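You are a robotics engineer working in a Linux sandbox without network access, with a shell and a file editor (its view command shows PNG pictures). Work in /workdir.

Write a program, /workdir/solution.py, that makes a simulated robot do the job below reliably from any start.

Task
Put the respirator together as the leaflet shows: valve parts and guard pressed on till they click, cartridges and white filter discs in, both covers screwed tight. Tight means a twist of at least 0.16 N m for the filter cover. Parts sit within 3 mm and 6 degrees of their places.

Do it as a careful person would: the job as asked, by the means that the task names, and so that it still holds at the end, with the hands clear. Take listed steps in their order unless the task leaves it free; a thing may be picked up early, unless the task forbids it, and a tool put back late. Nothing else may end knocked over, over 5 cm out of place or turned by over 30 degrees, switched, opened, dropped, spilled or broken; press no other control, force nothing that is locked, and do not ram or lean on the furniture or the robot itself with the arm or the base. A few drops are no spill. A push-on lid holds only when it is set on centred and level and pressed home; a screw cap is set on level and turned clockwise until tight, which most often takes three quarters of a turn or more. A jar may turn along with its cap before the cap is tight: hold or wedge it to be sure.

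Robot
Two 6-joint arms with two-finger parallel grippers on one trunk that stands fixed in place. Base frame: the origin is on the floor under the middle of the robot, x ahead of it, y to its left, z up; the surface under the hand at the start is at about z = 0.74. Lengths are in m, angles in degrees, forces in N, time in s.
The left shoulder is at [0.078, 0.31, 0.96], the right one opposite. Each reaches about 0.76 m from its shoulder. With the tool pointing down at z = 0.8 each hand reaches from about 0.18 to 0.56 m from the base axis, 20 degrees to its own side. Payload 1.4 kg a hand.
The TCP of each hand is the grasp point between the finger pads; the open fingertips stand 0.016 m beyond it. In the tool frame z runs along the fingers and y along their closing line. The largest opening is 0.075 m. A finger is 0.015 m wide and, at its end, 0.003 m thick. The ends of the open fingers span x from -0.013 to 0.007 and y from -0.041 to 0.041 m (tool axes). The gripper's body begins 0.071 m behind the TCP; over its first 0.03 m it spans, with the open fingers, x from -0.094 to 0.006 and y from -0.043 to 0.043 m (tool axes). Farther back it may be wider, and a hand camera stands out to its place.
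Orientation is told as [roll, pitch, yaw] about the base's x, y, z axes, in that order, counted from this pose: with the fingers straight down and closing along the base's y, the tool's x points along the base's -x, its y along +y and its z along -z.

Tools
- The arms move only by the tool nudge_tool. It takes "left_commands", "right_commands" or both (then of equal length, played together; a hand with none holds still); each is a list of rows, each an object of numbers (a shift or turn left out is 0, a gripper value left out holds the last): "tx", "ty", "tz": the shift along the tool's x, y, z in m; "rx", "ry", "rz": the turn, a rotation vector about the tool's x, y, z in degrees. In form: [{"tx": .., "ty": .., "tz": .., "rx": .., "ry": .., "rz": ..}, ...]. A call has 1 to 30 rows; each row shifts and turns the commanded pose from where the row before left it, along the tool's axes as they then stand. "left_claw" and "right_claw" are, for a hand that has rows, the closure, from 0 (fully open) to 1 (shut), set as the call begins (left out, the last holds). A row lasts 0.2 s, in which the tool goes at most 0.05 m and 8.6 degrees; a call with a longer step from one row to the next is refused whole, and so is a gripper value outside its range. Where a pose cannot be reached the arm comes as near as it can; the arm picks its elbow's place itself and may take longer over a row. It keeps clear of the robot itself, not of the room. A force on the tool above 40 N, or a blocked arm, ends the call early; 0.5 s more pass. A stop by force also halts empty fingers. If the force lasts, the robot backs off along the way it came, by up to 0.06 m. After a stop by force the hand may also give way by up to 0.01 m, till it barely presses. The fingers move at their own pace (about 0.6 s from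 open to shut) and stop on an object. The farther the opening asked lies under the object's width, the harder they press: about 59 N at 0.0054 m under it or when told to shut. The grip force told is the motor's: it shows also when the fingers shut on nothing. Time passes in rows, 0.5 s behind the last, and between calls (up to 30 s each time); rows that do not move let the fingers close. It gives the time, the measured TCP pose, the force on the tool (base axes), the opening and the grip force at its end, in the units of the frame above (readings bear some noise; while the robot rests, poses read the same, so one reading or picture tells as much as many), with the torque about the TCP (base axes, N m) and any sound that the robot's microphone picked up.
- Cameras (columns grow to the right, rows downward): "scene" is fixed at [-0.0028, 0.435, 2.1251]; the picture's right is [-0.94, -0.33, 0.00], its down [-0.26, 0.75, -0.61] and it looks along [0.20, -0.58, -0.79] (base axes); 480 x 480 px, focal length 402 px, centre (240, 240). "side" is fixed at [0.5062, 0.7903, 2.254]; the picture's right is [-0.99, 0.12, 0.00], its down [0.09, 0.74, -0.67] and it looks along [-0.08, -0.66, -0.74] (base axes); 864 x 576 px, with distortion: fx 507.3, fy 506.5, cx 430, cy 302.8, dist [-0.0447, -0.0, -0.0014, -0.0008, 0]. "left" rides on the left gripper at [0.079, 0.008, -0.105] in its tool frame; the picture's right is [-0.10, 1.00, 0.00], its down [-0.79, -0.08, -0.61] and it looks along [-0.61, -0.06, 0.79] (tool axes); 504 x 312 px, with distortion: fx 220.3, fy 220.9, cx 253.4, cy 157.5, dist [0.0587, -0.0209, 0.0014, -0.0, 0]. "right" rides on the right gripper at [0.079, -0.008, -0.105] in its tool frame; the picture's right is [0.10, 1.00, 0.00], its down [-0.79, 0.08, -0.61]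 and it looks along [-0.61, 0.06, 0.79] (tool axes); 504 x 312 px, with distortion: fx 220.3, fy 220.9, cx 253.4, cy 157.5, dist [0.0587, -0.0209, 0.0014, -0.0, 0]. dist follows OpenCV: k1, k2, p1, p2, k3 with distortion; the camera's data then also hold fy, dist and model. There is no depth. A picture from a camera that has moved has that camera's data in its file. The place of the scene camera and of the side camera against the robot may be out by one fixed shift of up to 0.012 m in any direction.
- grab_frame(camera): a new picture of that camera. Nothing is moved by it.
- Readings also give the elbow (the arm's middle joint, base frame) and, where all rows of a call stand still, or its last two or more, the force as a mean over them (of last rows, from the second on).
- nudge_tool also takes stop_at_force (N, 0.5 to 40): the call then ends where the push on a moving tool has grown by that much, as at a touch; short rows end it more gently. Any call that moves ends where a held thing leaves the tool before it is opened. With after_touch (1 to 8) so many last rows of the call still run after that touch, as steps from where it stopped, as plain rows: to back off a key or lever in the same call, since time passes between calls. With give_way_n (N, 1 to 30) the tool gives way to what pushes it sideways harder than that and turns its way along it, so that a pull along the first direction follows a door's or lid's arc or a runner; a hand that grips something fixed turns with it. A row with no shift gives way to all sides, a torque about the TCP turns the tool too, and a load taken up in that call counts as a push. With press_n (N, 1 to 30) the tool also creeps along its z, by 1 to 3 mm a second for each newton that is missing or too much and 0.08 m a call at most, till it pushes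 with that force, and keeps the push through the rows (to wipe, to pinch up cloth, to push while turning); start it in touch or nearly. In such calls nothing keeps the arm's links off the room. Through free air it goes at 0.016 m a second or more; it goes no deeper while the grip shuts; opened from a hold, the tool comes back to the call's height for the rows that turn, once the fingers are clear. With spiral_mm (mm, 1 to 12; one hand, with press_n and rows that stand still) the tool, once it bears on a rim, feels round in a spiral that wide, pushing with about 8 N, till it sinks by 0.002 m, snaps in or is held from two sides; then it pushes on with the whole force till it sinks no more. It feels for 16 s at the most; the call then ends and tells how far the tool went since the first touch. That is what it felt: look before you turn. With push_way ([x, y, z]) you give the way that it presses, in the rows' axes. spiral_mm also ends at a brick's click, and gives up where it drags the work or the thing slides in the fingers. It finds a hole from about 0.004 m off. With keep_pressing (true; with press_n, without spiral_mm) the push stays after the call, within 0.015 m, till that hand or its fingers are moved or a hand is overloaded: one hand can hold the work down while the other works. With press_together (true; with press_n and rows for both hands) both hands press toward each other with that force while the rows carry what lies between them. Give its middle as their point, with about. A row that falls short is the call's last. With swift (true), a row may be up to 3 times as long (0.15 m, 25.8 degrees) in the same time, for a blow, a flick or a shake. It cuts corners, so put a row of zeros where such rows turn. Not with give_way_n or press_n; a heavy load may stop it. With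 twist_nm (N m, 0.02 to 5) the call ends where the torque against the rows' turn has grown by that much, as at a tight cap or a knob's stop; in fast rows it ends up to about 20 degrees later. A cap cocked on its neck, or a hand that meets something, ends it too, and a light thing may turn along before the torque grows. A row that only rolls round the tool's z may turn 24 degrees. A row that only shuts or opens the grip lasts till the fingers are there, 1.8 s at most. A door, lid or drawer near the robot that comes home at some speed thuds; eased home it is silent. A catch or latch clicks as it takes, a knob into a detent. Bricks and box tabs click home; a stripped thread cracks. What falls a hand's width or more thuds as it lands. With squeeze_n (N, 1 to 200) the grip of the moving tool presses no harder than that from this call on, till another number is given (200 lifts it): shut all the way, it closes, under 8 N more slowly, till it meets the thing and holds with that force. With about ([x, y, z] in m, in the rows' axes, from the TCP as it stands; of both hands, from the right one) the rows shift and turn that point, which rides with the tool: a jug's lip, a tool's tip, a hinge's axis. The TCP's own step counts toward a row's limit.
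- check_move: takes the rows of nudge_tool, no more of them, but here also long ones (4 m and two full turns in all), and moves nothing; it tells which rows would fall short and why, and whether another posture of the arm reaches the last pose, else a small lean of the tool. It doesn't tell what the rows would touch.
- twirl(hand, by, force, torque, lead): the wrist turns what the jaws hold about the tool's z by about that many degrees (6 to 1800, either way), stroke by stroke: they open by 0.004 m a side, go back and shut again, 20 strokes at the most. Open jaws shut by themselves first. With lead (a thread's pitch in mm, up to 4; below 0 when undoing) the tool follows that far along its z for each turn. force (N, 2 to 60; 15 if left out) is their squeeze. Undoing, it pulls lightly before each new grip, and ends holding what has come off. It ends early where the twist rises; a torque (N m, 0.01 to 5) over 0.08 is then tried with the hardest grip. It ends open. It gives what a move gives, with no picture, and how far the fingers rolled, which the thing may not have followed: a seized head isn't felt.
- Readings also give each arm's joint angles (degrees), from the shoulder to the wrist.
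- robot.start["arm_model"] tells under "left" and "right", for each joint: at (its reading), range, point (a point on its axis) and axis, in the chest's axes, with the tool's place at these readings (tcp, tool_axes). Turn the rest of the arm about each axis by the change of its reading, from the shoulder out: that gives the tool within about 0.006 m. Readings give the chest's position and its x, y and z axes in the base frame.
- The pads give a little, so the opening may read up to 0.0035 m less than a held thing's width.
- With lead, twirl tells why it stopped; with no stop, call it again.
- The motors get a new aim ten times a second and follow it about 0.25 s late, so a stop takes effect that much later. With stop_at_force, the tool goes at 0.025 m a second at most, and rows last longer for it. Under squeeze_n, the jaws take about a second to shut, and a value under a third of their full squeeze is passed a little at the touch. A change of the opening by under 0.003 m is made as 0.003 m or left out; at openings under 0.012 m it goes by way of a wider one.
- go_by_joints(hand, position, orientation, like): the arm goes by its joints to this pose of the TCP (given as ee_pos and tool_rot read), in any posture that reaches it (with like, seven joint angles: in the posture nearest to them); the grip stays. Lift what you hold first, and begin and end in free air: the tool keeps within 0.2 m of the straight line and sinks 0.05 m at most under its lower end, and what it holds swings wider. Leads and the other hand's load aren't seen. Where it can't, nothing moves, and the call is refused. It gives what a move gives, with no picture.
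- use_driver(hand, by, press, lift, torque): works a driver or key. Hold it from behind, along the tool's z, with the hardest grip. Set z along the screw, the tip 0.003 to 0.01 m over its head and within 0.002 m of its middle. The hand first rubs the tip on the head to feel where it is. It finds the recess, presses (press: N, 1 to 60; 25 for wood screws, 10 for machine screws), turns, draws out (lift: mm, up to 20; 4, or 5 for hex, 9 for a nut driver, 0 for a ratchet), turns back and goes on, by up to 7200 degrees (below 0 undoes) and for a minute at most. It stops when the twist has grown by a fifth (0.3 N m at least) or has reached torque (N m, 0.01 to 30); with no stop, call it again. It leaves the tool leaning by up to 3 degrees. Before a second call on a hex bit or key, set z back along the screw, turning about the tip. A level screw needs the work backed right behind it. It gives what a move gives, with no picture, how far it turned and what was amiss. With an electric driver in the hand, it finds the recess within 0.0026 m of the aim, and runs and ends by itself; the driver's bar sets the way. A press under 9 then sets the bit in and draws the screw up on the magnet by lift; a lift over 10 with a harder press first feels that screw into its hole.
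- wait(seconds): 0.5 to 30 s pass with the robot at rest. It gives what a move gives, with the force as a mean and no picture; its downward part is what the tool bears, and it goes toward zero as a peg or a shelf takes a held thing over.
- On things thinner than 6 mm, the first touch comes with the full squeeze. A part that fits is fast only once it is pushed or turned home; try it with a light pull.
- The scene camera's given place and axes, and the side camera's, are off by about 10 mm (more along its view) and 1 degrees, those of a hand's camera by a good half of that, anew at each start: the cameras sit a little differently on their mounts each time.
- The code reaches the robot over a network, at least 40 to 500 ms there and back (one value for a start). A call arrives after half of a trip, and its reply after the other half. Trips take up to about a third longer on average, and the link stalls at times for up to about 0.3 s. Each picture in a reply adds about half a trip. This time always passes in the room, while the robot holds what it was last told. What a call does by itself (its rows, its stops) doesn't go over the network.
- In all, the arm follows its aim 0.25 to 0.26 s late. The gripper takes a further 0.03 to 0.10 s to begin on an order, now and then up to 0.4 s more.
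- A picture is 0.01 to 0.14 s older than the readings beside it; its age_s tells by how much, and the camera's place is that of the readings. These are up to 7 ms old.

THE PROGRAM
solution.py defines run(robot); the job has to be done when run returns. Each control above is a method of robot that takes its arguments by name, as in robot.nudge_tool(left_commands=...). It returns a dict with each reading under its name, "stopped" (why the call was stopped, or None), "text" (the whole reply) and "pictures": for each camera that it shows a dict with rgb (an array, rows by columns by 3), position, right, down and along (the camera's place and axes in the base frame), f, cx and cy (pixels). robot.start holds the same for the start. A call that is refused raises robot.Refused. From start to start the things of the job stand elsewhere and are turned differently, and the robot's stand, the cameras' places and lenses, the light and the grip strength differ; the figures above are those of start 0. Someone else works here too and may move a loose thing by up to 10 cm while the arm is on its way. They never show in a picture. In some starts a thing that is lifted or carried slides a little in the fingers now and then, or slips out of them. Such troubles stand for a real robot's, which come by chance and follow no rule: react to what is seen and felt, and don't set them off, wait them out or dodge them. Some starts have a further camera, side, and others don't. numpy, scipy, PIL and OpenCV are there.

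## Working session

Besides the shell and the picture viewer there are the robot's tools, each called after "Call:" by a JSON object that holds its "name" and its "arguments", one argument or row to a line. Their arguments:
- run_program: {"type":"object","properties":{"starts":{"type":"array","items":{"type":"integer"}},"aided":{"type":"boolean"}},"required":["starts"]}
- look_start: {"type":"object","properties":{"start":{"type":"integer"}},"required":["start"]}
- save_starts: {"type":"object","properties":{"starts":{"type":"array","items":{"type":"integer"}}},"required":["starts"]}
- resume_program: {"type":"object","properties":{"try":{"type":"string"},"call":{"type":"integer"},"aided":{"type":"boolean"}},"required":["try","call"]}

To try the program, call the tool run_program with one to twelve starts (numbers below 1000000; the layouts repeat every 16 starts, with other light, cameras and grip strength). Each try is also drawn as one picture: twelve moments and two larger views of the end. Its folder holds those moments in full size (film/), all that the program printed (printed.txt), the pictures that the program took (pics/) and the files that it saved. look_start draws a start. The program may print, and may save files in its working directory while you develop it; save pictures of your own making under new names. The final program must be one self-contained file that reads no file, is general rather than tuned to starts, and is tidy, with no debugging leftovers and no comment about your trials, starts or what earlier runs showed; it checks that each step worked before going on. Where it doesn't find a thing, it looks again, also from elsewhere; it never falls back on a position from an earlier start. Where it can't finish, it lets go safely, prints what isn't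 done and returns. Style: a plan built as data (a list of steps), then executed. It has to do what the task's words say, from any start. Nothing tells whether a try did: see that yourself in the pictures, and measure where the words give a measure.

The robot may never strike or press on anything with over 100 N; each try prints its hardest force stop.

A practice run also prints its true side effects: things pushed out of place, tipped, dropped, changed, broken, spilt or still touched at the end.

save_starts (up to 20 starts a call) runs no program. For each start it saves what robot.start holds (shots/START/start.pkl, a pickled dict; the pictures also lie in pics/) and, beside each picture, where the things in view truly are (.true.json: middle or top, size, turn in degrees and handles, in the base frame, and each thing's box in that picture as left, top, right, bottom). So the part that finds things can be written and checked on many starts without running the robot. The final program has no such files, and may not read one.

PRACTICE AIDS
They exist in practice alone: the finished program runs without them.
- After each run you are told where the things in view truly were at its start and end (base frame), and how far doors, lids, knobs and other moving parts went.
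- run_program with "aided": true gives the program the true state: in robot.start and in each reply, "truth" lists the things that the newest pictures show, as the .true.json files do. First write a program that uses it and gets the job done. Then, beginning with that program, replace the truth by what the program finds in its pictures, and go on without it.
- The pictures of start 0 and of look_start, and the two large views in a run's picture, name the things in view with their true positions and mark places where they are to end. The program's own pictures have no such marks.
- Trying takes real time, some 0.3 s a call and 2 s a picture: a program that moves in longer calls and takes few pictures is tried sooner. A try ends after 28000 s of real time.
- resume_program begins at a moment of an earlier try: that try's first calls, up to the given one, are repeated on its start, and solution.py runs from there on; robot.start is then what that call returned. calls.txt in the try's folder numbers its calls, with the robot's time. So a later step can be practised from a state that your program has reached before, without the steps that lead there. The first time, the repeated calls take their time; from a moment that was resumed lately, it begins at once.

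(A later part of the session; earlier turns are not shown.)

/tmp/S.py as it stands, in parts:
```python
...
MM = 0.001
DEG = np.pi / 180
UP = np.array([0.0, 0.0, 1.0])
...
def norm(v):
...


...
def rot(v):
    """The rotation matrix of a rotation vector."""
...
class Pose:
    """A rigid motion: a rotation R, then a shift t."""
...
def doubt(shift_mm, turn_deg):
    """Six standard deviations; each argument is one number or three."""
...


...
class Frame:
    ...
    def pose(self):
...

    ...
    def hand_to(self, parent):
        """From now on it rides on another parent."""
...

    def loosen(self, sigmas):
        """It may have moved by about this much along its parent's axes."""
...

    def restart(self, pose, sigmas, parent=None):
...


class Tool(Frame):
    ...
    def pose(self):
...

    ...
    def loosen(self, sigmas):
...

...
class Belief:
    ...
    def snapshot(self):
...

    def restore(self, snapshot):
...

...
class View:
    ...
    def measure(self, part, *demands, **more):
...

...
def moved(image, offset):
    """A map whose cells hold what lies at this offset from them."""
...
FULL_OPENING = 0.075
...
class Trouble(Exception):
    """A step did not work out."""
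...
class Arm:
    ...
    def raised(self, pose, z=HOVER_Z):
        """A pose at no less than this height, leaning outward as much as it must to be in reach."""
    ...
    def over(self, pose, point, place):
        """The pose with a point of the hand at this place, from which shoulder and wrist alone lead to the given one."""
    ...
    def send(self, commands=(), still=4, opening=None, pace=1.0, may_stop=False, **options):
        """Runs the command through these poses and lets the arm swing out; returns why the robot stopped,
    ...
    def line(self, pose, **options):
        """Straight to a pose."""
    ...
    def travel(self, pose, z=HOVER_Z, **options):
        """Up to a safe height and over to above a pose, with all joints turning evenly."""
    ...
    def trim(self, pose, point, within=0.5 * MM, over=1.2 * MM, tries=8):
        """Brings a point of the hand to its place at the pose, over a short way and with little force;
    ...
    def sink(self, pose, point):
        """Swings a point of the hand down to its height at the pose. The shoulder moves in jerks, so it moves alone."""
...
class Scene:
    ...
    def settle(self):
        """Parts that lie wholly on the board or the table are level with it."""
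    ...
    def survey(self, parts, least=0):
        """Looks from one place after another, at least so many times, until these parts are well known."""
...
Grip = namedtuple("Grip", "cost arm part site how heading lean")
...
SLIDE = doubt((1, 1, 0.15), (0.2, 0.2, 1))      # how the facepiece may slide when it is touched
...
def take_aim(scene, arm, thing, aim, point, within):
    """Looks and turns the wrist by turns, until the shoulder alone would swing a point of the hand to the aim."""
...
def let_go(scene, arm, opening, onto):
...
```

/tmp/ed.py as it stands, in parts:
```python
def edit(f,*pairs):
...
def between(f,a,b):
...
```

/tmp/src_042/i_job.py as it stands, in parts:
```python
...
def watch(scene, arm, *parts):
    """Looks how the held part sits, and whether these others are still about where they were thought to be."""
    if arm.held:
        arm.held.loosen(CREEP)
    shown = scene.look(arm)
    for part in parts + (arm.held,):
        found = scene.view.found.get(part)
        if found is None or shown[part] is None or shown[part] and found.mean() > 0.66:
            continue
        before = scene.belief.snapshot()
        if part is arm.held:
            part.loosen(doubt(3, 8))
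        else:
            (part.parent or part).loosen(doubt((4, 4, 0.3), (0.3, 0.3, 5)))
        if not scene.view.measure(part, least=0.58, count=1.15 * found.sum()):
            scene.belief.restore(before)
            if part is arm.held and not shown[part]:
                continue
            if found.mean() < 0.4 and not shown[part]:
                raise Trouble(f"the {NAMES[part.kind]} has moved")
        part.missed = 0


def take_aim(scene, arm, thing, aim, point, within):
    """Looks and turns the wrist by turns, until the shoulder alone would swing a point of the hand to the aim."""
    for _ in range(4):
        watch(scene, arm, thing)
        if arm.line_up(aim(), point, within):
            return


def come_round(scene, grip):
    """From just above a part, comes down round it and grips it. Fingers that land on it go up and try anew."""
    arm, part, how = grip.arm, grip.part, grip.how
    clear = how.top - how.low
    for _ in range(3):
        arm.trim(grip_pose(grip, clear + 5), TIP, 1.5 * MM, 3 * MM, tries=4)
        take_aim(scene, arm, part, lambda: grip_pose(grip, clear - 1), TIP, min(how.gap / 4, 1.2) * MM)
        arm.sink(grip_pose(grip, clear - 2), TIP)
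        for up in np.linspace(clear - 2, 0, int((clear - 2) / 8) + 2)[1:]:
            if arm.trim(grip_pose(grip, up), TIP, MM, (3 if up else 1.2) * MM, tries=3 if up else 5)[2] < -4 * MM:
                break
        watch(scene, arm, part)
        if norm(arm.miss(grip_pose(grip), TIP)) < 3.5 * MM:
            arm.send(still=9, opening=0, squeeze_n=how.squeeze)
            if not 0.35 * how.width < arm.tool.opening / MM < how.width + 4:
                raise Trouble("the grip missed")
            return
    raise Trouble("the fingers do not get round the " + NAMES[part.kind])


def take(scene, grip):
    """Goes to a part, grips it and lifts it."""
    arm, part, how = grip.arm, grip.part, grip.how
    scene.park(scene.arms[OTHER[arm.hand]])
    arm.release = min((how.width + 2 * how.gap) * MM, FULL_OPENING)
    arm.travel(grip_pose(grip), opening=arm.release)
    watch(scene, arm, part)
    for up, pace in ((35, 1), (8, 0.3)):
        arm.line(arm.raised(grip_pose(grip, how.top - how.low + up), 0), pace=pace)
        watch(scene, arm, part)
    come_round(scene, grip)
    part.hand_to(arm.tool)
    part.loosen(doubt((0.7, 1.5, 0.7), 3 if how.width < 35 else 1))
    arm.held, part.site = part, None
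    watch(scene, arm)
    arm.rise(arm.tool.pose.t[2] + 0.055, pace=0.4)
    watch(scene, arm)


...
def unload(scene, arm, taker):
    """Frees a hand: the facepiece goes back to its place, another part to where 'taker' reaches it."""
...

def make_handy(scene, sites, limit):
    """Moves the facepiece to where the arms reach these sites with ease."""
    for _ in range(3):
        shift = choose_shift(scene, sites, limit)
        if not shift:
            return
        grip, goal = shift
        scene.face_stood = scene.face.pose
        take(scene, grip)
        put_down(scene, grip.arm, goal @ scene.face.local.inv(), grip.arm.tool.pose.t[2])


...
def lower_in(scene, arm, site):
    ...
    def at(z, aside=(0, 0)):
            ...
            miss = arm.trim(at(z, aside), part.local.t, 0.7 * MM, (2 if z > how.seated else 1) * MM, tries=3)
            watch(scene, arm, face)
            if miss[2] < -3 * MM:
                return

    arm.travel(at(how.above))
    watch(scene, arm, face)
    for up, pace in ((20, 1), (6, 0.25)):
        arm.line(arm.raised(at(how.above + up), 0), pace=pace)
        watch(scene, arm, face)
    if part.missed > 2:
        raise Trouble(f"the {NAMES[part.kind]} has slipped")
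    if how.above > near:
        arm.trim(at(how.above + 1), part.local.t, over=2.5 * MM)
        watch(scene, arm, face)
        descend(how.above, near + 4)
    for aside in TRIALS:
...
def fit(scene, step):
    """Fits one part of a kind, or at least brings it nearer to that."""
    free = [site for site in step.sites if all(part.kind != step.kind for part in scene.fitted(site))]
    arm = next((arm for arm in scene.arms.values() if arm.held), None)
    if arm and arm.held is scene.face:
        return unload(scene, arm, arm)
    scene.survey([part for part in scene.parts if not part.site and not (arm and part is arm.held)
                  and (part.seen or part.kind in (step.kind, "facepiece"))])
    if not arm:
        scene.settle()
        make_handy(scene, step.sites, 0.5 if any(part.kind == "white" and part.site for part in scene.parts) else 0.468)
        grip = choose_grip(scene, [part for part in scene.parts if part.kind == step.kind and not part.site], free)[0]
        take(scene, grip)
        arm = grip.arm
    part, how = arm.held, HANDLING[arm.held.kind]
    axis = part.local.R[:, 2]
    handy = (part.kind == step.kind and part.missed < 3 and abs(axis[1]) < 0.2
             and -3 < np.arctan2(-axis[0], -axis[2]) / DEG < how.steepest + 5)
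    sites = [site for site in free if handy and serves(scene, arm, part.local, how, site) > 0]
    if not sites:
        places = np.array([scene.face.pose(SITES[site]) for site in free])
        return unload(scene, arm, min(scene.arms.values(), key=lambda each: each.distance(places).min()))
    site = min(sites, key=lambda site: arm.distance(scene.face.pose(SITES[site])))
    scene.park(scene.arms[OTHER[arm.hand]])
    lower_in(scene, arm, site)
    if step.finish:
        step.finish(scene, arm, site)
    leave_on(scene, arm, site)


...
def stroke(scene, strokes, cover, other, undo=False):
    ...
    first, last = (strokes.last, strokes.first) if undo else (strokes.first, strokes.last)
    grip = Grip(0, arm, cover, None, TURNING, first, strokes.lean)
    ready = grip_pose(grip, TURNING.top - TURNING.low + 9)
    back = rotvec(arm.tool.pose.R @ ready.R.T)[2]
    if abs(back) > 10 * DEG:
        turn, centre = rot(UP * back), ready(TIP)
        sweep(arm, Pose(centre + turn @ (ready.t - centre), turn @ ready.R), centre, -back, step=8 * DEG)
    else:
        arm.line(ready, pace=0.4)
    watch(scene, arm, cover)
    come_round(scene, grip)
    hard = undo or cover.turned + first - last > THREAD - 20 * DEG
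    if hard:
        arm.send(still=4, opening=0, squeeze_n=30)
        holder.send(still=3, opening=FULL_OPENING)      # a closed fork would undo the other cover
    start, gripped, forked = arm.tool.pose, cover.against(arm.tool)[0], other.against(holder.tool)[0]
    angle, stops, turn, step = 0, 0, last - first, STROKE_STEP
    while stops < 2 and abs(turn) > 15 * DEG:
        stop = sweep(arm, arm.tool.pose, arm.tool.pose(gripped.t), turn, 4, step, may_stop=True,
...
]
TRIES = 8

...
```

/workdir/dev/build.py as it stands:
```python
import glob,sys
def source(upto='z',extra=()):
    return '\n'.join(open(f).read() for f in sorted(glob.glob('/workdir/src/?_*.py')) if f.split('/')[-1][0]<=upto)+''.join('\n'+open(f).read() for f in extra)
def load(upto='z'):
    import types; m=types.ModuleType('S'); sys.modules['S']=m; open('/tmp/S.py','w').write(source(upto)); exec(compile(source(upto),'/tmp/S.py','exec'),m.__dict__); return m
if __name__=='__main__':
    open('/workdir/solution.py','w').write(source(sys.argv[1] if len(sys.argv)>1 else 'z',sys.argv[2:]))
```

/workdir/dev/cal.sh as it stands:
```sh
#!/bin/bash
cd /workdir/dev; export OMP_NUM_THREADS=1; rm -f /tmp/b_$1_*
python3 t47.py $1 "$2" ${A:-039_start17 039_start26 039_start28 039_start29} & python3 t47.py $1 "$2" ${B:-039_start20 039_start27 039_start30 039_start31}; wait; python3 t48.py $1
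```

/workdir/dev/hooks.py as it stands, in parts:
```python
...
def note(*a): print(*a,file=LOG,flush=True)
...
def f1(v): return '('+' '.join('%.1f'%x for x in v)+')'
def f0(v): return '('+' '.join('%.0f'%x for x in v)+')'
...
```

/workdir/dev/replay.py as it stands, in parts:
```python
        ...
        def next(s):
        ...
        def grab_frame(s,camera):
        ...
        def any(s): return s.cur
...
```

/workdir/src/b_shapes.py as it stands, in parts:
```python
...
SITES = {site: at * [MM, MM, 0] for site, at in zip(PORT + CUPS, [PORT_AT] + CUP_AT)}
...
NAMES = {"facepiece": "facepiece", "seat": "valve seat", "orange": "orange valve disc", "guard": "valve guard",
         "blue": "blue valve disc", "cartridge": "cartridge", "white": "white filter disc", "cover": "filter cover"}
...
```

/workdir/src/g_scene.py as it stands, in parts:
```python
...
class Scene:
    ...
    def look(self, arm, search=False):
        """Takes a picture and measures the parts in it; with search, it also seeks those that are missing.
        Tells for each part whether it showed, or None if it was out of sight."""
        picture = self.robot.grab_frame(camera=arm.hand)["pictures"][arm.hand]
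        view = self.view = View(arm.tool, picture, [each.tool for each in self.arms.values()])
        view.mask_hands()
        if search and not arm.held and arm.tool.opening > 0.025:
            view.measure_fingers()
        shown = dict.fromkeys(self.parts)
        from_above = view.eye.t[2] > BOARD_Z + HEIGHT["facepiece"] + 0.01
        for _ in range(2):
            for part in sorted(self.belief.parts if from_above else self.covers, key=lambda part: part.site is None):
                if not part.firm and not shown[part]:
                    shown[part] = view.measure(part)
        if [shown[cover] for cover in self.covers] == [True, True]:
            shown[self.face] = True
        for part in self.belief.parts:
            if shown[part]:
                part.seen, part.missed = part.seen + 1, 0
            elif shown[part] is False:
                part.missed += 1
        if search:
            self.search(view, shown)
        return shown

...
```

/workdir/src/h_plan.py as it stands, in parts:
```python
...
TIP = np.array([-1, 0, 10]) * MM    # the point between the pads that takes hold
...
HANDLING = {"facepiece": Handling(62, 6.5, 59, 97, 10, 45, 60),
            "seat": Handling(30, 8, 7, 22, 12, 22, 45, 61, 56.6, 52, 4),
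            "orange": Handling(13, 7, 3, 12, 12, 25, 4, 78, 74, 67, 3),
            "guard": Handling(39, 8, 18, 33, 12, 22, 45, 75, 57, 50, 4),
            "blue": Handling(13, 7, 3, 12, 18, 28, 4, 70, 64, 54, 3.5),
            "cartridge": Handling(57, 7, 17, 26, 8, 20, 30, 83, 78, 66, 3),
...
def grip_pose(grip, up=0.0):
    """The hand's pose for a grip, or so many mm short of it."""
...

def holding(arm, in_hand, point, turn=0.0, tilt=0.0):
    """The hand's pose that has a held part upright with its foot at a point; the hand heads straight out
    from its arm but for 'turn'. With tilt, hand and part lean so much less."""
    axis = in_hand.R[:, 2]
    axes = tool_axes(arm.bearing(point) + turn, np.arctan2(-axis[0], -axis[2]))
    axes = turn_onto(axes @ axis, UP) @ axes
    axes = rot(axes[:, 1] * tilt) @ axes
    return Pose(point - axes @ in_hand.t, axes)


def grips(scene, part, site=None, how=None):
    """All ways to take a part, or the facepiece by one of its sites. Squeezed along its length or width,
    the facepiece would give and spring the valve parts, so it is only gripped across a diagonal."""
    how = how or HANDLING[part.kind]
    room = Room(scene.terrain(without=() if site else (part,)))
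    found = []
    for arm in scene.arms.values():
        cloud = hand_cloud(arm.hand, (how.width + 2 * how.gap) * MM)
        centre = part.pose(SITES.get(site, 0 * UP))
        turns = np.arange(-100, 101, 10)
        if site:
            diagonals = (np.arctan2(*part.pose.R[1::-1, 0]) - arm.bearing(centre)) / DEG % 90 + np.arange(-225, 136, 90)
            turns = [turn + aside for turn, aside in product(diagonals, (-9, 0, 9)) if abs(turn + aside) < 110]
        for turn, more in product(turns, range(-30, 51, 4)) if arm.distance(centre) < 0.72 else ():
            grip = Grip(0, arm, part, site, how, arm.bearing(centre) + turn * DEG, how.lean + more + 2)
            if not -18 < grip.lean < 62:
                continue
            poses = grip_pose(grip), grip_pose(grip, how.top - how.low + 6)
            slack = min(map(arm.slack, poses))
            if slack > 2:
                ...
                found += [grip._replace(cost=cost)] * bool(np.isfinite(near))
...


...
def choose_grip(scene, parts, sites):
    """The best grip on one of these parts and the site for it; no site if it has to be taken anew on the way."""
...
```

```bash
cd /workdir && export OMP_NUM_THREADS=1; cat > dev/wh4.py <<'EOF'
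"""wh4.py runs : moments at which a white disc shifted on its cartridge"""
import pickle,sys,re,numpy as np
for d in sys.argv[1:]:
    L=pickle.load(open(f'/workdir/runs/{d}/log.pkl','rb')); n=0; last={}; ev=[]; print('==',d); lf=None
    who={int(m[1]):m[2] for m in re.finditer(r'^#(\d+) (\S+)',open(f'/workdir/runs/{d}/log.txt').read(),re.M)}
    for name,kw,r in L[1:]:
        n+='refused' not in r
        if name!='grab_frame':
            rows=[v for k,v in kw.items() if k.endswith('commands')]; c=[v for k,v in kw.items() if k.endswith('claw')]
            ev.append('j' if name=='go_by_joints' else 'c' if name=='check_move' else (' open ' if c[0]<.9 else ' shut%d '%kw.get('squeeze_n',0)) if c else ' N%d '%len(rows[0])); continue
        T=r.get('truth') or []; f=[t for t in T if 'facep' in t['name']]
        if not f: continue
        f=f[0]; a=np.radians(f['yaw']); R=np.array([[np.cos(a),np.sin(a)],[-np.sin(a),np.cos(a)]]); s=''; fc=np.array(f['centre'])*1000
        for t in T:
            if 'white filter' in t['name'] and abs(t['centre'][2]-f['centre'][2]-0.056)<0.003 and f['tilt']<2:
                p=R@(np.array(t['centre'][:2])-f['centre'][:2])*1000; k=int(p[0]<0); p=p-[48*(1-2*k),10.3]; y=(t['yaw']-f['yaw'])%360
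                if k not in last: last[k]=(p,y)
                if np.linalg.norm(p-last[k][0])>1.5: s+=' w%d (%.1f %.1f)->(%.1f %.1f) turn %d'%(k,*last[k][0],*p,(y-last[k][1]+180)%360-180); last[k]=(p,y)
        cov=[round((t['centre'][2]-f['centre'][2])*1000+39-16.5,1) for t in T if 'cover' in t['name'] and np.linalg.norm(np.array(t['centre'][:2])-f['centre'][:2])<.06]
        if s: print(n,who.get(n),''.join(ev)[-30:],'|',s,'face moved',np.round(fc-lf[0]).astype(int),'tilt',lf[1],f['tilt'],'covers',cov)
        ev=[]; lf=(fc,f['tilt'])
EOF
python3 dev/wh4.py 039_start{17,20,26,27,28,29,30,31} | cut -c1-190
```

```text
== 039_start17
729 lower_in:1626 jj |  w1 (0.6 2.2)->(2.4 -1.9) turn 4 face moved [1 1 0] tilt 0 0 covers [75.5]
731 catch_thread:1670  shut7  |  w1 (2.4 -1.9)->(2.6 -0.1) turn -1 face moved [0 0 0] tilt 0 0 covers [75.5]
960 stroke:1777  shut7  N29 j open jjjjjj N24  |  w1 (2.6 -0.1)->(1.4 -1.8) turn 1 face moved [0 0 0] tilt 0 0 covers [72.5, 74.5]
1051 tighten:1834 29 j N17 j shut2  open jjjjjjj |  w1 (1.4 -1.8)->(3.0 -1.2) turn -1 face moved [1 5 0] tilt 0 0 covers [69.5, 74.5]
== 039_start20
1283 stroke:1777 jj N4 jjjjjj shut2  N4  |  w0 (-0.2 0.5)->(-1.3 -0.7) turn 0 face moved [0 0 0] tilt 0 0 covers [74.5, 74.5]
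1309 stroke:1777  shut7  N29 j open jjjjjj N24  |  w1 (-0.4 0.0)->(1.6 1.1) turn -2 face moved [-1  0  0] tilt 0 0 covers [74.5, 73.5]
1431 tighten:1823  open  N6  N5  N27  N17  open  |  w0 (-1.3 -0.7)->(-0.3 1.2) turn 1 face moved [0 1 0] tilt 0 0 covers [74.5, 69.5]
1466 stroke:1777  shut7  N29 j open jjjjjj N24  |  w1 (1.6 1.1)->(0.6 -0.4) turn 1 face moved [1 0 0] tilt 0 0 covers [73.5, 69.5]
== 039_start26
882 lower_in:1618 jj |  w1 (0.0 -0.3)->(2.7 2.2) turn -1 face moved [1 0 0] tilt 0 0 covers [76.5, 74.5]
991 stroke:1777  shut7  N29 j open jjjjjj N24  |  w0 (0.3 -0.9)->(-0.2 1.2) turn 0 face moved [-1  0  0] tilt 0 0 covers [70.5, 74.5]
1107 come_round:1507 jjjjjjjjj |  w0 (-0.2 1.2)->(-1.0 -0.4) turn 0 face moved [ 1 -1  0] tilt 0 0 covers [69.5, 74.5]
== 039_start27
688 lower_in:1618 jjjj |  w1 (-0.1 0.1)->(0.5 2.0) turn 1 w0 (0.6 0.2)->(0.3 2.4) turn 0 face moved [ 0 -1  0] tilt 0 0 covers [76.5]
714 lower_in:1618 jjjjj |  w1 (0.5 2.0)->(2.0 3.6) turn 3 w0 (0.3 2.4)->(-0.0 4.6) turn 1 face moved [ 0 -1  0] tilt 0 0 covers [77.5]
746 take_aim:1491 jjj |  w0 (-0.0 4.6)->(-2.4 -0.6) turn -4 face moved [4 0 0] tilt 0 0 covers [84.5]
822 lower_in:1618 jjjj |  w1 (2.0 3.6)->(0.4 5.0) turn 3 face moved [0 0 0] tilt 0 0 covers [76.5]
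891 lower_in:1618 jjjj |  w1 (0.4 5.0)->(2.6 2.2) turn 1 w0 (-2.4 -0.6)->(1.4 1.2) turn -4 face moved [1 0 0] tilt 0 0 covers [75.5, 74.5]
1094 come_round:1507 jjjjjjjj |  w1 (2.6 2.2)->(1.4 3.4) turn 0 face moved [-1 -1  0] tilt 0 0 covers [69.5, 74.5]
== 039_start28
769 leave_on:1693  N13 j open  |  w1 (-1.7 -0.7)->(-1.0 1.2) turn 0 face moved [-1  0  0] tilt 0 0 covers [74.5]
882 lower_in:1618 jjjj |  w1 (-1.0 1.2)->(-1.6 -0.6) turn 2 w0 (1.0 -1.5)->(0.2 0.6) turn 2 face moved [ 0 -1  0] tilt 0 0 covers [74.5, 76.5]
891 leave_on:1693  N13 j open  |  w1 (-1.6 -0.6)->(-1.0 1.2) turn -1 face moved [0 0 0] tilt 0 0 covers [74.5, 74.5]
1047 tighten:1834 N29 j N17 j shut2  open jjjjjj |  w0 (0.2 0.6)->(-0.3 -1.3) turn -1 face moved [14 -4  0] tilt 0 0 covers [69.5, 74.5]
1083 come_round:1507 jjjjjjjjjjj |  w1 (-1.0 1.2)->(-0.4 -0.2) turn 1 face moved [0 0 0] tilt 0 0 covers [69.5, 74.5]
1121 stroke:1777  shut7  N29 j open jjjjjj N24  |  w0 (-0.3 -1.3)->(0.1 0.8) turn 0 face moved [-1  0  0] tilt 0 0 covers [69.5, 72.5]
== 039_start29
841 lower_in:1618 jjjjjjj |  w0 (0.6 0.2)->(-0.5 -1.8) turn -3 face moved [1 0 0] tilt 0 0 covers [76.5, 74.5]
862 catch_thread:1670  shut7  |  w1 (-0.5 1.3)->(-0.7 -0.6) turn 0 face moved [0 1 0] tilt 0 0 covers [75.5, 74.5]
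1080 come_round:1507 jjjjjj |  w0 (-0.5 -1.8)->(-1.9 -1.2) turn 1 face moved [0 0 0] tilt 0 0 covers [69.5, 73.5]
== 039_start30
658 take_aim:1491 j |  w1 (0.8 0.5)->(1.1 -1.7) turn 0 face moved [0 0 0] tilt 0 0 covers []
663 lower_in:1618 jj |  w1 (1.1 -1.7)->(-0.4 -0.1) turn 0 face moved [0 0 0] tilt 0 0 covers []
701 take_aim:1491 jjj |  w0 (0.7 0.7)->(-0.9 -0.8) turn 0 face moved [0 0 0] tilt 0 0 covers []
705 lower_in:1618 jjj |  w0 (-0.9 -0.8)->(-0.2 1.0) turn 0 face moved [0 0 0] tilt 0 0 covers []
834 lower_in:1618 jjjj |  w0 (-0.2 1.0)->(-2.8 -0.1) turn -1 face moved [0 0 0] tilt 0 0 covers [76.5, 74.5]
1086 take_aim:1491 jjj |  w0 (-2.8 -0.1)->(-4.3 0.8) turn 1 face moved [0 0 0] tilt 0 0 covers [69.5, 73.5]
1189 tighten:1834 N29 j N17 j shut2  open jjjjjj |  w0 (-4.3 0.8)->(-2.9 -0.4) turn -1 face moved [-1 -1  0] tilt 0 0 covers [69.5, 69.5]
== 039_start31
983 stroke:1777 shut7  N29 j open jjjjjjj N24  |  w0 (-1.0 -1.1)->(0.0 0.4) turn 0 face moved [ 1 -1  0] tilt 0 0 covers [74.5, 73.5]
1181 stroke:1777  shut7  N29 j open jjjjjj N24  |  w0 (0.0 0.4)->(-1.2 -0.7) turn 0 face moved [-1  1  0] tilt 0 0 covers [72.5, 69.5]
```

```bash
cd /workdir && export OMP_NUM_THREADS=1; cat > /tmp/e3.py <<'EOF'
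import sys; sys.path.insert(0,'/workdir/dev')
from ed import *
edit('src/h_plan.py',
 ('''def holding(arm, in_hand, point,''','''def short_of(grip, up):
    """The pose, so many mm clear of the part, from which shoulder and wrist bring the hand down to a grip."""
    return grip.arm.over(grip_pose(grip), TIP, grip_pose(grip, grip.how.top - grip.how.low + up)(TIP))


def holding(arm, in_hand, point,'''))
edit('src/i_job.py',
 (between('src/i_job.py','        before = scene.belief.snapshot()\n        if part is arm.held:','def take_aim'),
  '''        before, held = scene.belief.snapshot(), part is arm.held
        (part if held else part.parent or part).loosen(doubt(3, 5) if held else doubt((4, 4, 0.3), (0.3, 0.3, 5)))
        if not scene.view.measure(part, least=0.72 if held else 0.58, count=1.15 * found.sum()):
            scene.belief.restore(before)
            if held and not shown[part]:
                continue
            if found.mean() < 0.4 and not shown[part]:
                raise Trouble(f"the {NAMES[part.kind]} has moved")
        part.missed = 0


'''),
 ('''                raise Trouble("the grip missed")
            return
    raise Trouble("the fingers do not get round the " + NAMES[part.kind])''',
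  '''                break
            return
    part.missed += 1
    raise Trouble("the fingers do not get round the " + NAMES[part.kind])'''),
 ('arm.line(arm.raised(grip_pose(grip, how.top - how.low + up), 0), pace=pace)','arm.line(short_of(grip, up), pace=pace)'),
 ('arm.line(arm.raised(at(how.above + up), 0), pace=pace)',
  'arm.line(arm.over(at((how.entry + how.seated) / 2), part.local.t, at(how.above + up)(part.local.t)), pace=pace)'),
 ('''    else:
        arm.line(ready, pace=0.4)
    watch(scene, arm, cover)''','''    arm.line(short_of(grip, 9), pace=0.4)
    watch(scene, arm, cover)'''),
 (between('src/i_job.py','    arm = next((arm for arm in scene.arms.values() if arm.held), None)','    part, how = arm.held, HANDLING[arm.held.kind]'),
  '''    free_hands(scene)
    scene.survey([part for part in scene.parts if not part.site and (part.seen or part.kind in (step.kind, "facepiece"))])
    scene.settle()
    make_handy(scene, step.sites, 0.5 if any(part.kind == "white" and part.site for part in scene.parts) else 0.468)
    grip = choose_grip(scene, [part for part in scene.parts if part.kind == step.kind and not part.site], free)[0]
    take(scene, grip)
'''),
 ('    part, how = arm.held, HANDLING[arm.held.kind]\n','    arm, part, how = grip.arm, grip.part, grip.how\n'),
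 ('''    handy = (part.kind == step.kind and part.missed < 3 and abs(axis[1]) < 0.2
             and -3 < np.arctan2(-axis[0], -axis[2]) / DEG < how.steepest + 5)''',
  '''    handy = part.missed < 3 and abs(axis[1]) < 0.2 and -3 < np.arctan2(-axis[0], -axis[2]) / DEG < how.steepest + 5'''),
 ('''    for arm in scene.arms.values():
        if arm.held:
            unload(scene, arm, arm)
    scene.survey([scene.face] + scene.covers)''','''    free_hands(scene)
    scene.survey([scene.face] + scene.covers)'''),
 ('''def make_handy(''','''def free_hands(scene):
    """Puts down what a hand still holds, after looking for what has moved."""
    for arm in scene.arms.values():
        if arm.held:
            if arm.held is not scene.face:
                scene.survey([part for part in scene.belief.parts if part.parent is None])
            unload(scene, arm, arm)


def make_handy('''),
 ('TRIES = 8','TRIES = 10'))
EOF
python3 /tmp/e3.py; python3 -c "
import sys; sys.path.insert(0,'dev'); import build; build.load()"; cat dev/x_hop.py | head -60; cat dev/t37.py; python3 - <<'EOF'
import pickle
for r in (26,27,30):
    st=pickle.load(open('/workdir/runs/039_start%d/states.pkl'%r,'rb')); print(list(st))
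EOF
```

```text
PICS=[]
def snap_(sc,hand,tag):
    r=sc.robot.grab_frame(camera=hand); T=r['truth']; f=[t for t in T if 'facep' in t['name']]; w=[]
    if f:
        f=f[0]
        for t in T:
            if 'white filter' in t['name']:
                p=rot(-UP*f['yaw']*DEG)@(np.array(t['centre'])-f['centre'])*1000; k=int(p[0]<0); w.append((k,f1(p[:2]-[48*(1-2*k),10])))
        note('  SNAP',tag,f['centre'],f['yaw'],f['tilt'],sorted(w))
    PICS.append((tag,sc.robot.n))
def sweep2(arm,start,centre,angle,force):
    q,lag,commands=arm.tool.q,0,[]
    for part in np.linspace(0,angle,int(np.ceil(abs(angle)/STROKE_STEP-0.01))+1)[1:]:
        turn=rot(UP*part); before,q=q,arm.tool.joints_for(Pose(centre+turn@(start.t-centre),turn@start.R))[0]
        lag=np.clip(lag+2*(q-before),-JOINT_LAG,JOINT_LAG); commands.append(arm.pushing(q+lag,TIP,force))
    return arm.send(commands,still=2,pace=1.12)
_stroke=stroke
def stroke(scene,strokes,cover,other,undo=False):
    arm,face,h=strokes.arm,scene.face,strokes.holder.hand
    _stroke(scene,strokes,cover,other)
    inward=-face.pose.R@SITES[cover.site]/norm(SITES[cover.site])
    grip=Grip(0,arm,cover,None,TURNING,strokes.last,strokes.lean); come_round(scene,grip); arm.send(still=4,opening=FULL_OPENING)
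    for i,(push,slant) in enumerate([(4,0)]*6+[(0,0)]*6+[(6,0.3)]*6+[(2,0)]*4):
        first,last=(strokes.last,strokes.first) if i%2==0 else (strokes.first,strokes.last)
        grip=grip._replace(heading=first)
        watch(scene,arm,cover); arm.trim(grip_pose(grip),TIP,MM,tries=3)
        note('VARIANT',i,push,slant); snap_(scene,h,(i,'before'))
        arm.send(still=6,opening=0,squeeze_n=7); snap_(scene,h,(i,'shut'))
        start,gripped=arm.tool.pose,cover.against(arm.tool)[0]
        sweep2(arm,start,cover.pose.t,last-first,push*(-UP+slant*inward)); snap_(scene,h,(i,'swept'))
        arm.relax(); snap_(scene,h,(i,'relaxed'))
        cover.loosen(doubt((0,0,1.3),0)); face.loosen(doubt((2,2,0.15),(0.2,0.2,2)))
        arm.send(still=4,opening=FULL_OPENING); snap_(scene,h,(i,'open')); snap_(scene,'scene',(i,'scene'))
    pickle.dump(PICS,open('pics.pkl','wb')); raise KeyboardInterrupt
from replay import *
run=sys.argv[1]; out=[]
def each(sc,who,arm,parts,bad):
    for c in sc.covers:
        if np.mean(sc.view.found.get(c,0))>0.7 and who!='set_fork':
            cam=sc.view.camera; rel=c.against(cam)[0]; fc=sc.face.against(cam)[0]
            out.append(dict(n=sc.robot.n,who=who,site=c.site,rel=(rel.t,rel.R),face=(fc.t,fc.R),z=c.local.t[2],rgb=sc.view.rgb.astype(np.uint8),blind=sc.view.blind,focal=sc.view.focal,centre=sc.view.centre,dist=sc.view.dist,truth=sc.robot.seen))
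replay(run,10**9,each); pickle.dump(out,open(f'/tmp/cov_{run}.pkl','wb')); print(len(out))
['first', 28, 138, 192, 281, 393, 484, 545, 589, 597, 666, 709, 748, 815, 893, 1071]
['first', 28, 103, 157, 217, 340, 415, 469, 536, 584, 628, 833, 902, 1064]
['first', 28, 134, 207, 286, 345, 412, 521, 572, 628, 668, 710, 773, 845, 1037]
```

```bash
cd /workdir && cat > dev/x_drop.py <<'EOF'
def snap_(sc,hand,tag):
    r=sc.robot.grab_frame(camera=hand); T=r['truth']; f=[t for t in T if 'facep' in t['name']]; w=[]
    if f:
        f=f[0]
        for t in T:
            p=rot(-UP*f['yaw']*DEG)@(np.array(t['centre'])-f['centre'])*1000; k=int(p[0]<0)
            if 'white filter' in t['name']: w.append('w%d'%k+f1(p[:2]-[48*(1-2*k),10.3])+'y%d'%((t['yaw']-f['yaw'])%360))
            if 'cover' in t['name'] and norm(p[:2])<70: w.append('c%d'%k+f1(p-[48*(1-2*k),10.3,-22.5])+'t%d'%t['tilt'])
        note('  SNAP',tag,f0(np.array(f['centre'])*1000),f['yaw'],f['tilt'],*sorted(w))
_lower=lower_in
def lower_in(scene,arm,site):
    part,face=arm.held,scene.face; how=HANDLING[part.kind]; near=84
    def at(z,aside=(0,0)):
        sgn=np.sign(SITES[site][0])
        return holding(arm,part.local,face.pose(SITES[site]+np.array([aside[0]*sgn,aside[1],z])*MM))
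    def over(z): return arm.over(at(80),part.local.t,at(z)(part.local.t))
    arm.travel(at(how.above)); watch(scene,arm,face)
    for up,pace in ((20,1),(6,0.25)):
        arm.line(over(how.above+up),pace=pace); watch(scene,arm,face)
    for z in (103,98,93,88):
        arm.trim(at(z),part.local.t,0.7*MM,2*MM,tries=3); watch(scene,arm,face)
    for aside in [(0,0),(0,0),(1,0),(-1,0),(0,1),(0,-1),(2,0),(-2,0),(0,2),(0,-2),(0,0),(1,1),(-1,-1),(0,0)]:
        note('VARIANT',aside)
        arm.trim(at(near,aside),part.local.t,2*MM,2.5*MM,tries=4)
        take_aim(scene,arm,face,lambda: at(80.5,aside),part.local.t,0.45*MM)
        arm.sink(at(80.5),part.local.t); watch(scene,arm,face); snap_(scene,arm.hand,'before')
        let_go(scene,arm,FULL_OPENING,face); snap_(scene,arm.hand,'dropped')
        part.restart(Pose(SITES[site]+UP*76*MM),doubt((1,1,2),2.5),face); face.loosen(0.4*SLIDE); watch(scene,arm,face,part)
        R=arm.tool.pose.R; grip=Grip(0,arm,part,None,how,np.arctan2(-R[0,1],R[1,1]),how.lean)
        arm.trim(grip_pose(grip),TIP,MM,tries=4); arm.send(still=8,opening=0,squeeze_n=7); arm.send(still=3,opening=0,squeeze_n=30)
        part.hand_to(arm.tool); arm.held=part; part.loosen(doubt(1,1.5)); face.loosen(SLIDE); watch(scene,arm,face); snap_(scene,arm.hand,'regripped')
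        for z in (81,86): arm.trim(at(z),part.local.t,2*MM,2.5*MM,tries=3)
        arm.line(over(87),pace=0.25); watch(scene,arm,face)
    raise KeyboardInterrupt
EOF
python3 dev/res.py 039_start27 628 dev/x_drop.py
```

```text
(no output)
```

Call:
{"name": "resume_program", "arguments": {
  "try": "039_start27",
  "call": 628,
  "aided": true
}}

```text
start 27: the program ran to its end; ended at 1905 s after 757 calls; force stops 0; side effects: mask pad0 on the floor; picture: runs/043_start27/film.png
truly, at the start (base frame, m): respirator facepiece middle [0.456, -0.101, 0.787], turned -94.0 degrees; filter cartridge middle [0.557, 0.041, 0.761], turned 20.0 degrees; white filter disc middle [0.377, 0.171, 0.758], turned -94.0 degrees; filter cartridge middle [0.44, -0.279, 0.761], turned -80.0 degrees; white filter disc middle [0.338, -0.357, 0.758], turned -94.0 degrees; valve seat middle [0.318, -0.015, 0.761], turned -94.0 degrees; orange valve disc middle [0.325, -0.09, 0.754], turned -115.0 degrees; valve guard middle [0.309, -0.145, 0.765], turned -174.0 degrees; blue valve disc middle [0.403, 0.033, 0.754], turned 115.0 degrees; filter cover middle [0.488, 0.237, 0.763], turned 120.0 degrees; blue valve disc middle [0.335, -0.293, 0.754], turned -118.0 degrees; filter cover middle [0.457, -0.371, 0.765], turned -94.0 degrees; respirator board middle [0.407, -0.097, 0.748], turned -94.0 degrees; respirator leaflet middle [0.71, -0.114, 0.873], turned -90.0 degrees
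truly, at the end (base frame, m): respirator facepiece middle [0.368, -0.097, 0.787], turned -74.0 degrees; filter cartridge middle [0.593, 0.063, 0.769], turned -152.0 degrees; white filter disc middle [-0.065, 0.253, 0.003], turned 128.0 degrees; filter cartridge middle [0.391, -0.14, 0.827], turned -49.0 degrees; white filter disc middle [0.292, -0.171, 0.754], turned -8.0 degrees; valve seat middle [0.318, -0.111, 0.811], turned -91.0 degrees; orange valve disc middle [0.318, -0.111, 0.821], turned -103.0 degrees; valve guard middle [0.318, -0.111, 0.815], turned -155.0 degrees; blue valve disc middle [0.365, -0.048, 0.808], turned 116.0 degrees; filter cover middle [0.488, 0.238, 0.763], turned 120.0 degrees; blue valve disc middle [0.391, -0.14, 0.808], turned -93.0 degrees; filter cover middle [0.293, -0.175, 0.765], turned 60.0 degrees; respirator board middle [0.407, -0.097, 0.748], turned -94.0 degrees; respirator leaflet middle [0.71, -0.114, 0.873], turned -91.0 degrees
set one cover on: the filter cover has moved
set one cover on: the filter cover has moved
set one cover on: the filter cover has moved
set one cover on: the filter cover has moved
set one cover on: the filter cover has moved
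set one cover on: the filter cover has moved
set one cover on: the filter cover has moved
ABORTED
```

```bash
cd /workdir; grep -E 'SNAP|VARIANT|^!!|^>>|heard|REFUSED' runs/043_start27/log.txt | cut -c1-170 | head -70
```

```text
>> #0 fit set one cover on t=683 real=868
>> #2 take right cover lean 8 turn 0 cost 5.7 t=690 real=874
VARIANT (0, 0)
  SNAP before (365 -89 787) -72.0 0 c0(0.6 0.2 78.5)t1 w0(0.6 0.2)y18 w1(-0.1 0.1)y311
  SNAP dropped (365 -89 787) -72.0 0 c0(0.6 0.2 75.5)t0 w0(0.6 0.2)y18 w1(-0.1 0.1)y311
  SNAP regripped (365 -89 787) -72.0 0 c0(0.6 0.2 75.5)t0 w0(-0.3 0.5)y18 w1(-0.1 0.1)y311
VARIANT (0, 0)
  SNAP before (365 -89 787) -72.0 0 c0(0.9 1.1 79.5)t1 w0(0.6 0.2)y18 w1(-0.1 0.1)y311
  SNAP dropped (365 -89 787) -72.0 0 c0(0.6 0.2 75.5)t0 w0(0.6 0.2)y18 w1(-0.1 0.1)y311
  SNAP regripped (365 -89 787) -72.0 0 c0(0.6 0.2 75.5)t0 w0(0.6 0.2)y18 w1(0.8 -0.2)y311
VARIANT (1, 0)
  SNAP before (368 -91 787) -72.0 0 c0(-0.3 0.5 79.5)t2 w0(-0.3 0.5)y18 w1(1.4 1.7)y310
  SNAP dropped (368 -91 787) -72.0 0 c0(-0.6 -0.5 75.5)t0 w0(-0.3 0.5)y18 w1(1.1 0.7)y310
  SNAP regripped (368 -91 787) -72.0 0 c0(-0.6 -0.5 75.5)t0 w0(-0.3 0.5)y18 w1(1.1 0.7)y310
VARIANT (-1, 0)
  SNAP before (368 -90 787) -72.0 0 c0(-1.3 0.8 79.5)t2 w0(0.6 0.2)y17 w1(1.4 1.7)y310
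  SNAP dropped (368 -90 787) -72.0 0 c0(-1.9 2.1 76.5)t4 w0(0.6 0.2)y17 w1(1.4 1.7)y310
  SNAP regripped (368 -90 787) -72.0 0 c0(-0.3 -5.8 89.5)t7 w0(2.3 -7.7)y23 w1(0.2 1.0)y310
VARIANT (0, 1)
  SNAP before (368 -90 787) -72.0 0 c0(3.2 -8.0 90.5)t11 w0(1.6 -6.4)y23 w1(0.2 1.0)y310
  SNAP dropped (368 -90 787) -72.0 0 c0(2.3 -7.7 77.5)t23 w0(1.6 -6.4)y23 w1(0.2 1.0)y310
  SNAP regripped (368 -90 787) -72.0 0 c0(2.3 -7.7 77.5)t23 w0(1.6 -6.4)y23 w1(0.2 1.0)y310
VARIANT (0, -1)
  SNAP before (368 -90 787) -72.0 0 c0(2.3 -7.7 78.5)t23 w0(1.9 -5.5)y23 w1(0.2 1.0)y310
  SNAP dropped (368 -90 787) -72.0 0 c0(2.3 -7.7 77.5)t23 w0(1.9 -5.5)y22 w1(0.2 1.0)y310
!! #210 fit: the filter cover has moved
>> #210 recover  t=889 real=1200
>> #212 fit set one cover on t=894 real=1203
>> #219 take right cover lean 8 turn 20 cost 6.5 t=903 real=1212
VARIANT (0, 0)
  SNAP before (368 -90 787) -72.0 0 c0(-0.3 0.5 76.5)t1 w0(1.0 -2.0)y23 w1(0.2 1.0)y310
  SNAP dropped (368 -90 787) -72.0 0 c0(-0.3 0.5 75.5)t0 w0(1.0 -2.0)y23 w1(0.2 1.0)y310
  SNAP regripped (368 -90 787) -72.0 0 c0(-0.3 0.5 75.5)t0 w0(1.0 -2.0)y23 w1(0.2 1.0)y310
VARIANT (0, 0)
  SNAP before (369 -91 787) -72.0 0 c0(-0.0 1.4 79.5)t1 w0(0.3 -0.8)y23 w1(1.1 0.7)y310
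  SNAP dropped (369 -92 787) -73.0 0 c0(2.1 -3.7 76.5)t4 w0(1.5 -2.4)y22 w1(0.3 1.2)y311
  SNAP regripped (369 -92 787) -73.0 0 c0(2.4 -2.7 76.5)t4 w0(1.5 -2.4)y22 w1(0.3 1.2)y311
   #315 go_by_joints {'heard': 'thud, thud'}
VARIANT (1, 0)
  SNAP before (368 -94 787) -74.0 0 c0(1.6 -0.6 80.5)t4 w0(1.2 1.6)y11 w1(-404.9 -330.9)y202
  SNAP dropped (368 -94 787) -74.0 0 c0(4.8 -0.5 78.5)t2 w0(2.4 2.3)y10 w1(-404.9 -330.9)y202
  SNAP regripped (368 -97 787) -74.0 0 w0(2.2 -103.8)y66 w1(-407.8 -330.1)y202
VARIANT (-1, 0)
  SNAP before (368 -97 787) -74.0 0 w0(2.2 -103.8)y66 w1(-407.8 -330.1)y202
  SNAP dropped (368 -97 787) -74.0 0 w0(2.2 -103.8)y66 w1(-407.8 -330.1)y202
!! #352 fit: the filter cover has moved
>> #352 recover  t=1038 real=1409
>> #354 fit set one cover on t=1043 real=1411
>> #431 take right cover lean 8 turn 0 cost 6.1 t=1205 real=1535
!! #433 take: the filter cover has moved
!! #433 fit: the filter cover has moved
>> #433 recover  t=1209 real=1538
>> #433 fit set one cover on t=1209 real=1538
>> #518 take right cover lean 8 turn -20 cost 6.4 t=1397 real=1682
!! #520 take: the filter cover has moved
!! #520 fit: the filter cover has moved
>> #520 recover  t=1401 real=1685
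>> #520 fit set one cover on t=1401 real=1685
>> #597 take right cover lean 8 turn -29 cost 6.6 t=1566 real=1818
!! #599 take: the filter cover has moved
!! #599 fit: the filter cover has moved
>> #599 recover  t=1570 real=1820
>> #599 fit set one cover on t=1570 real=1820
>> #676 take right cover lean 8 turn -20 cost 6.4 t=1734 real=1955
!! #678 take: the filter cover has moved
!! #678 fit: the filter cover has moved
>> #678 recover  t=1738 real=1958
>> #678 fit set one cover on t=1738 real=1958
>> #755 take right cover lean 8 turn -20 cost 6.4 t=1900 real=2087
!! #757 take: the filter cover has moved
```

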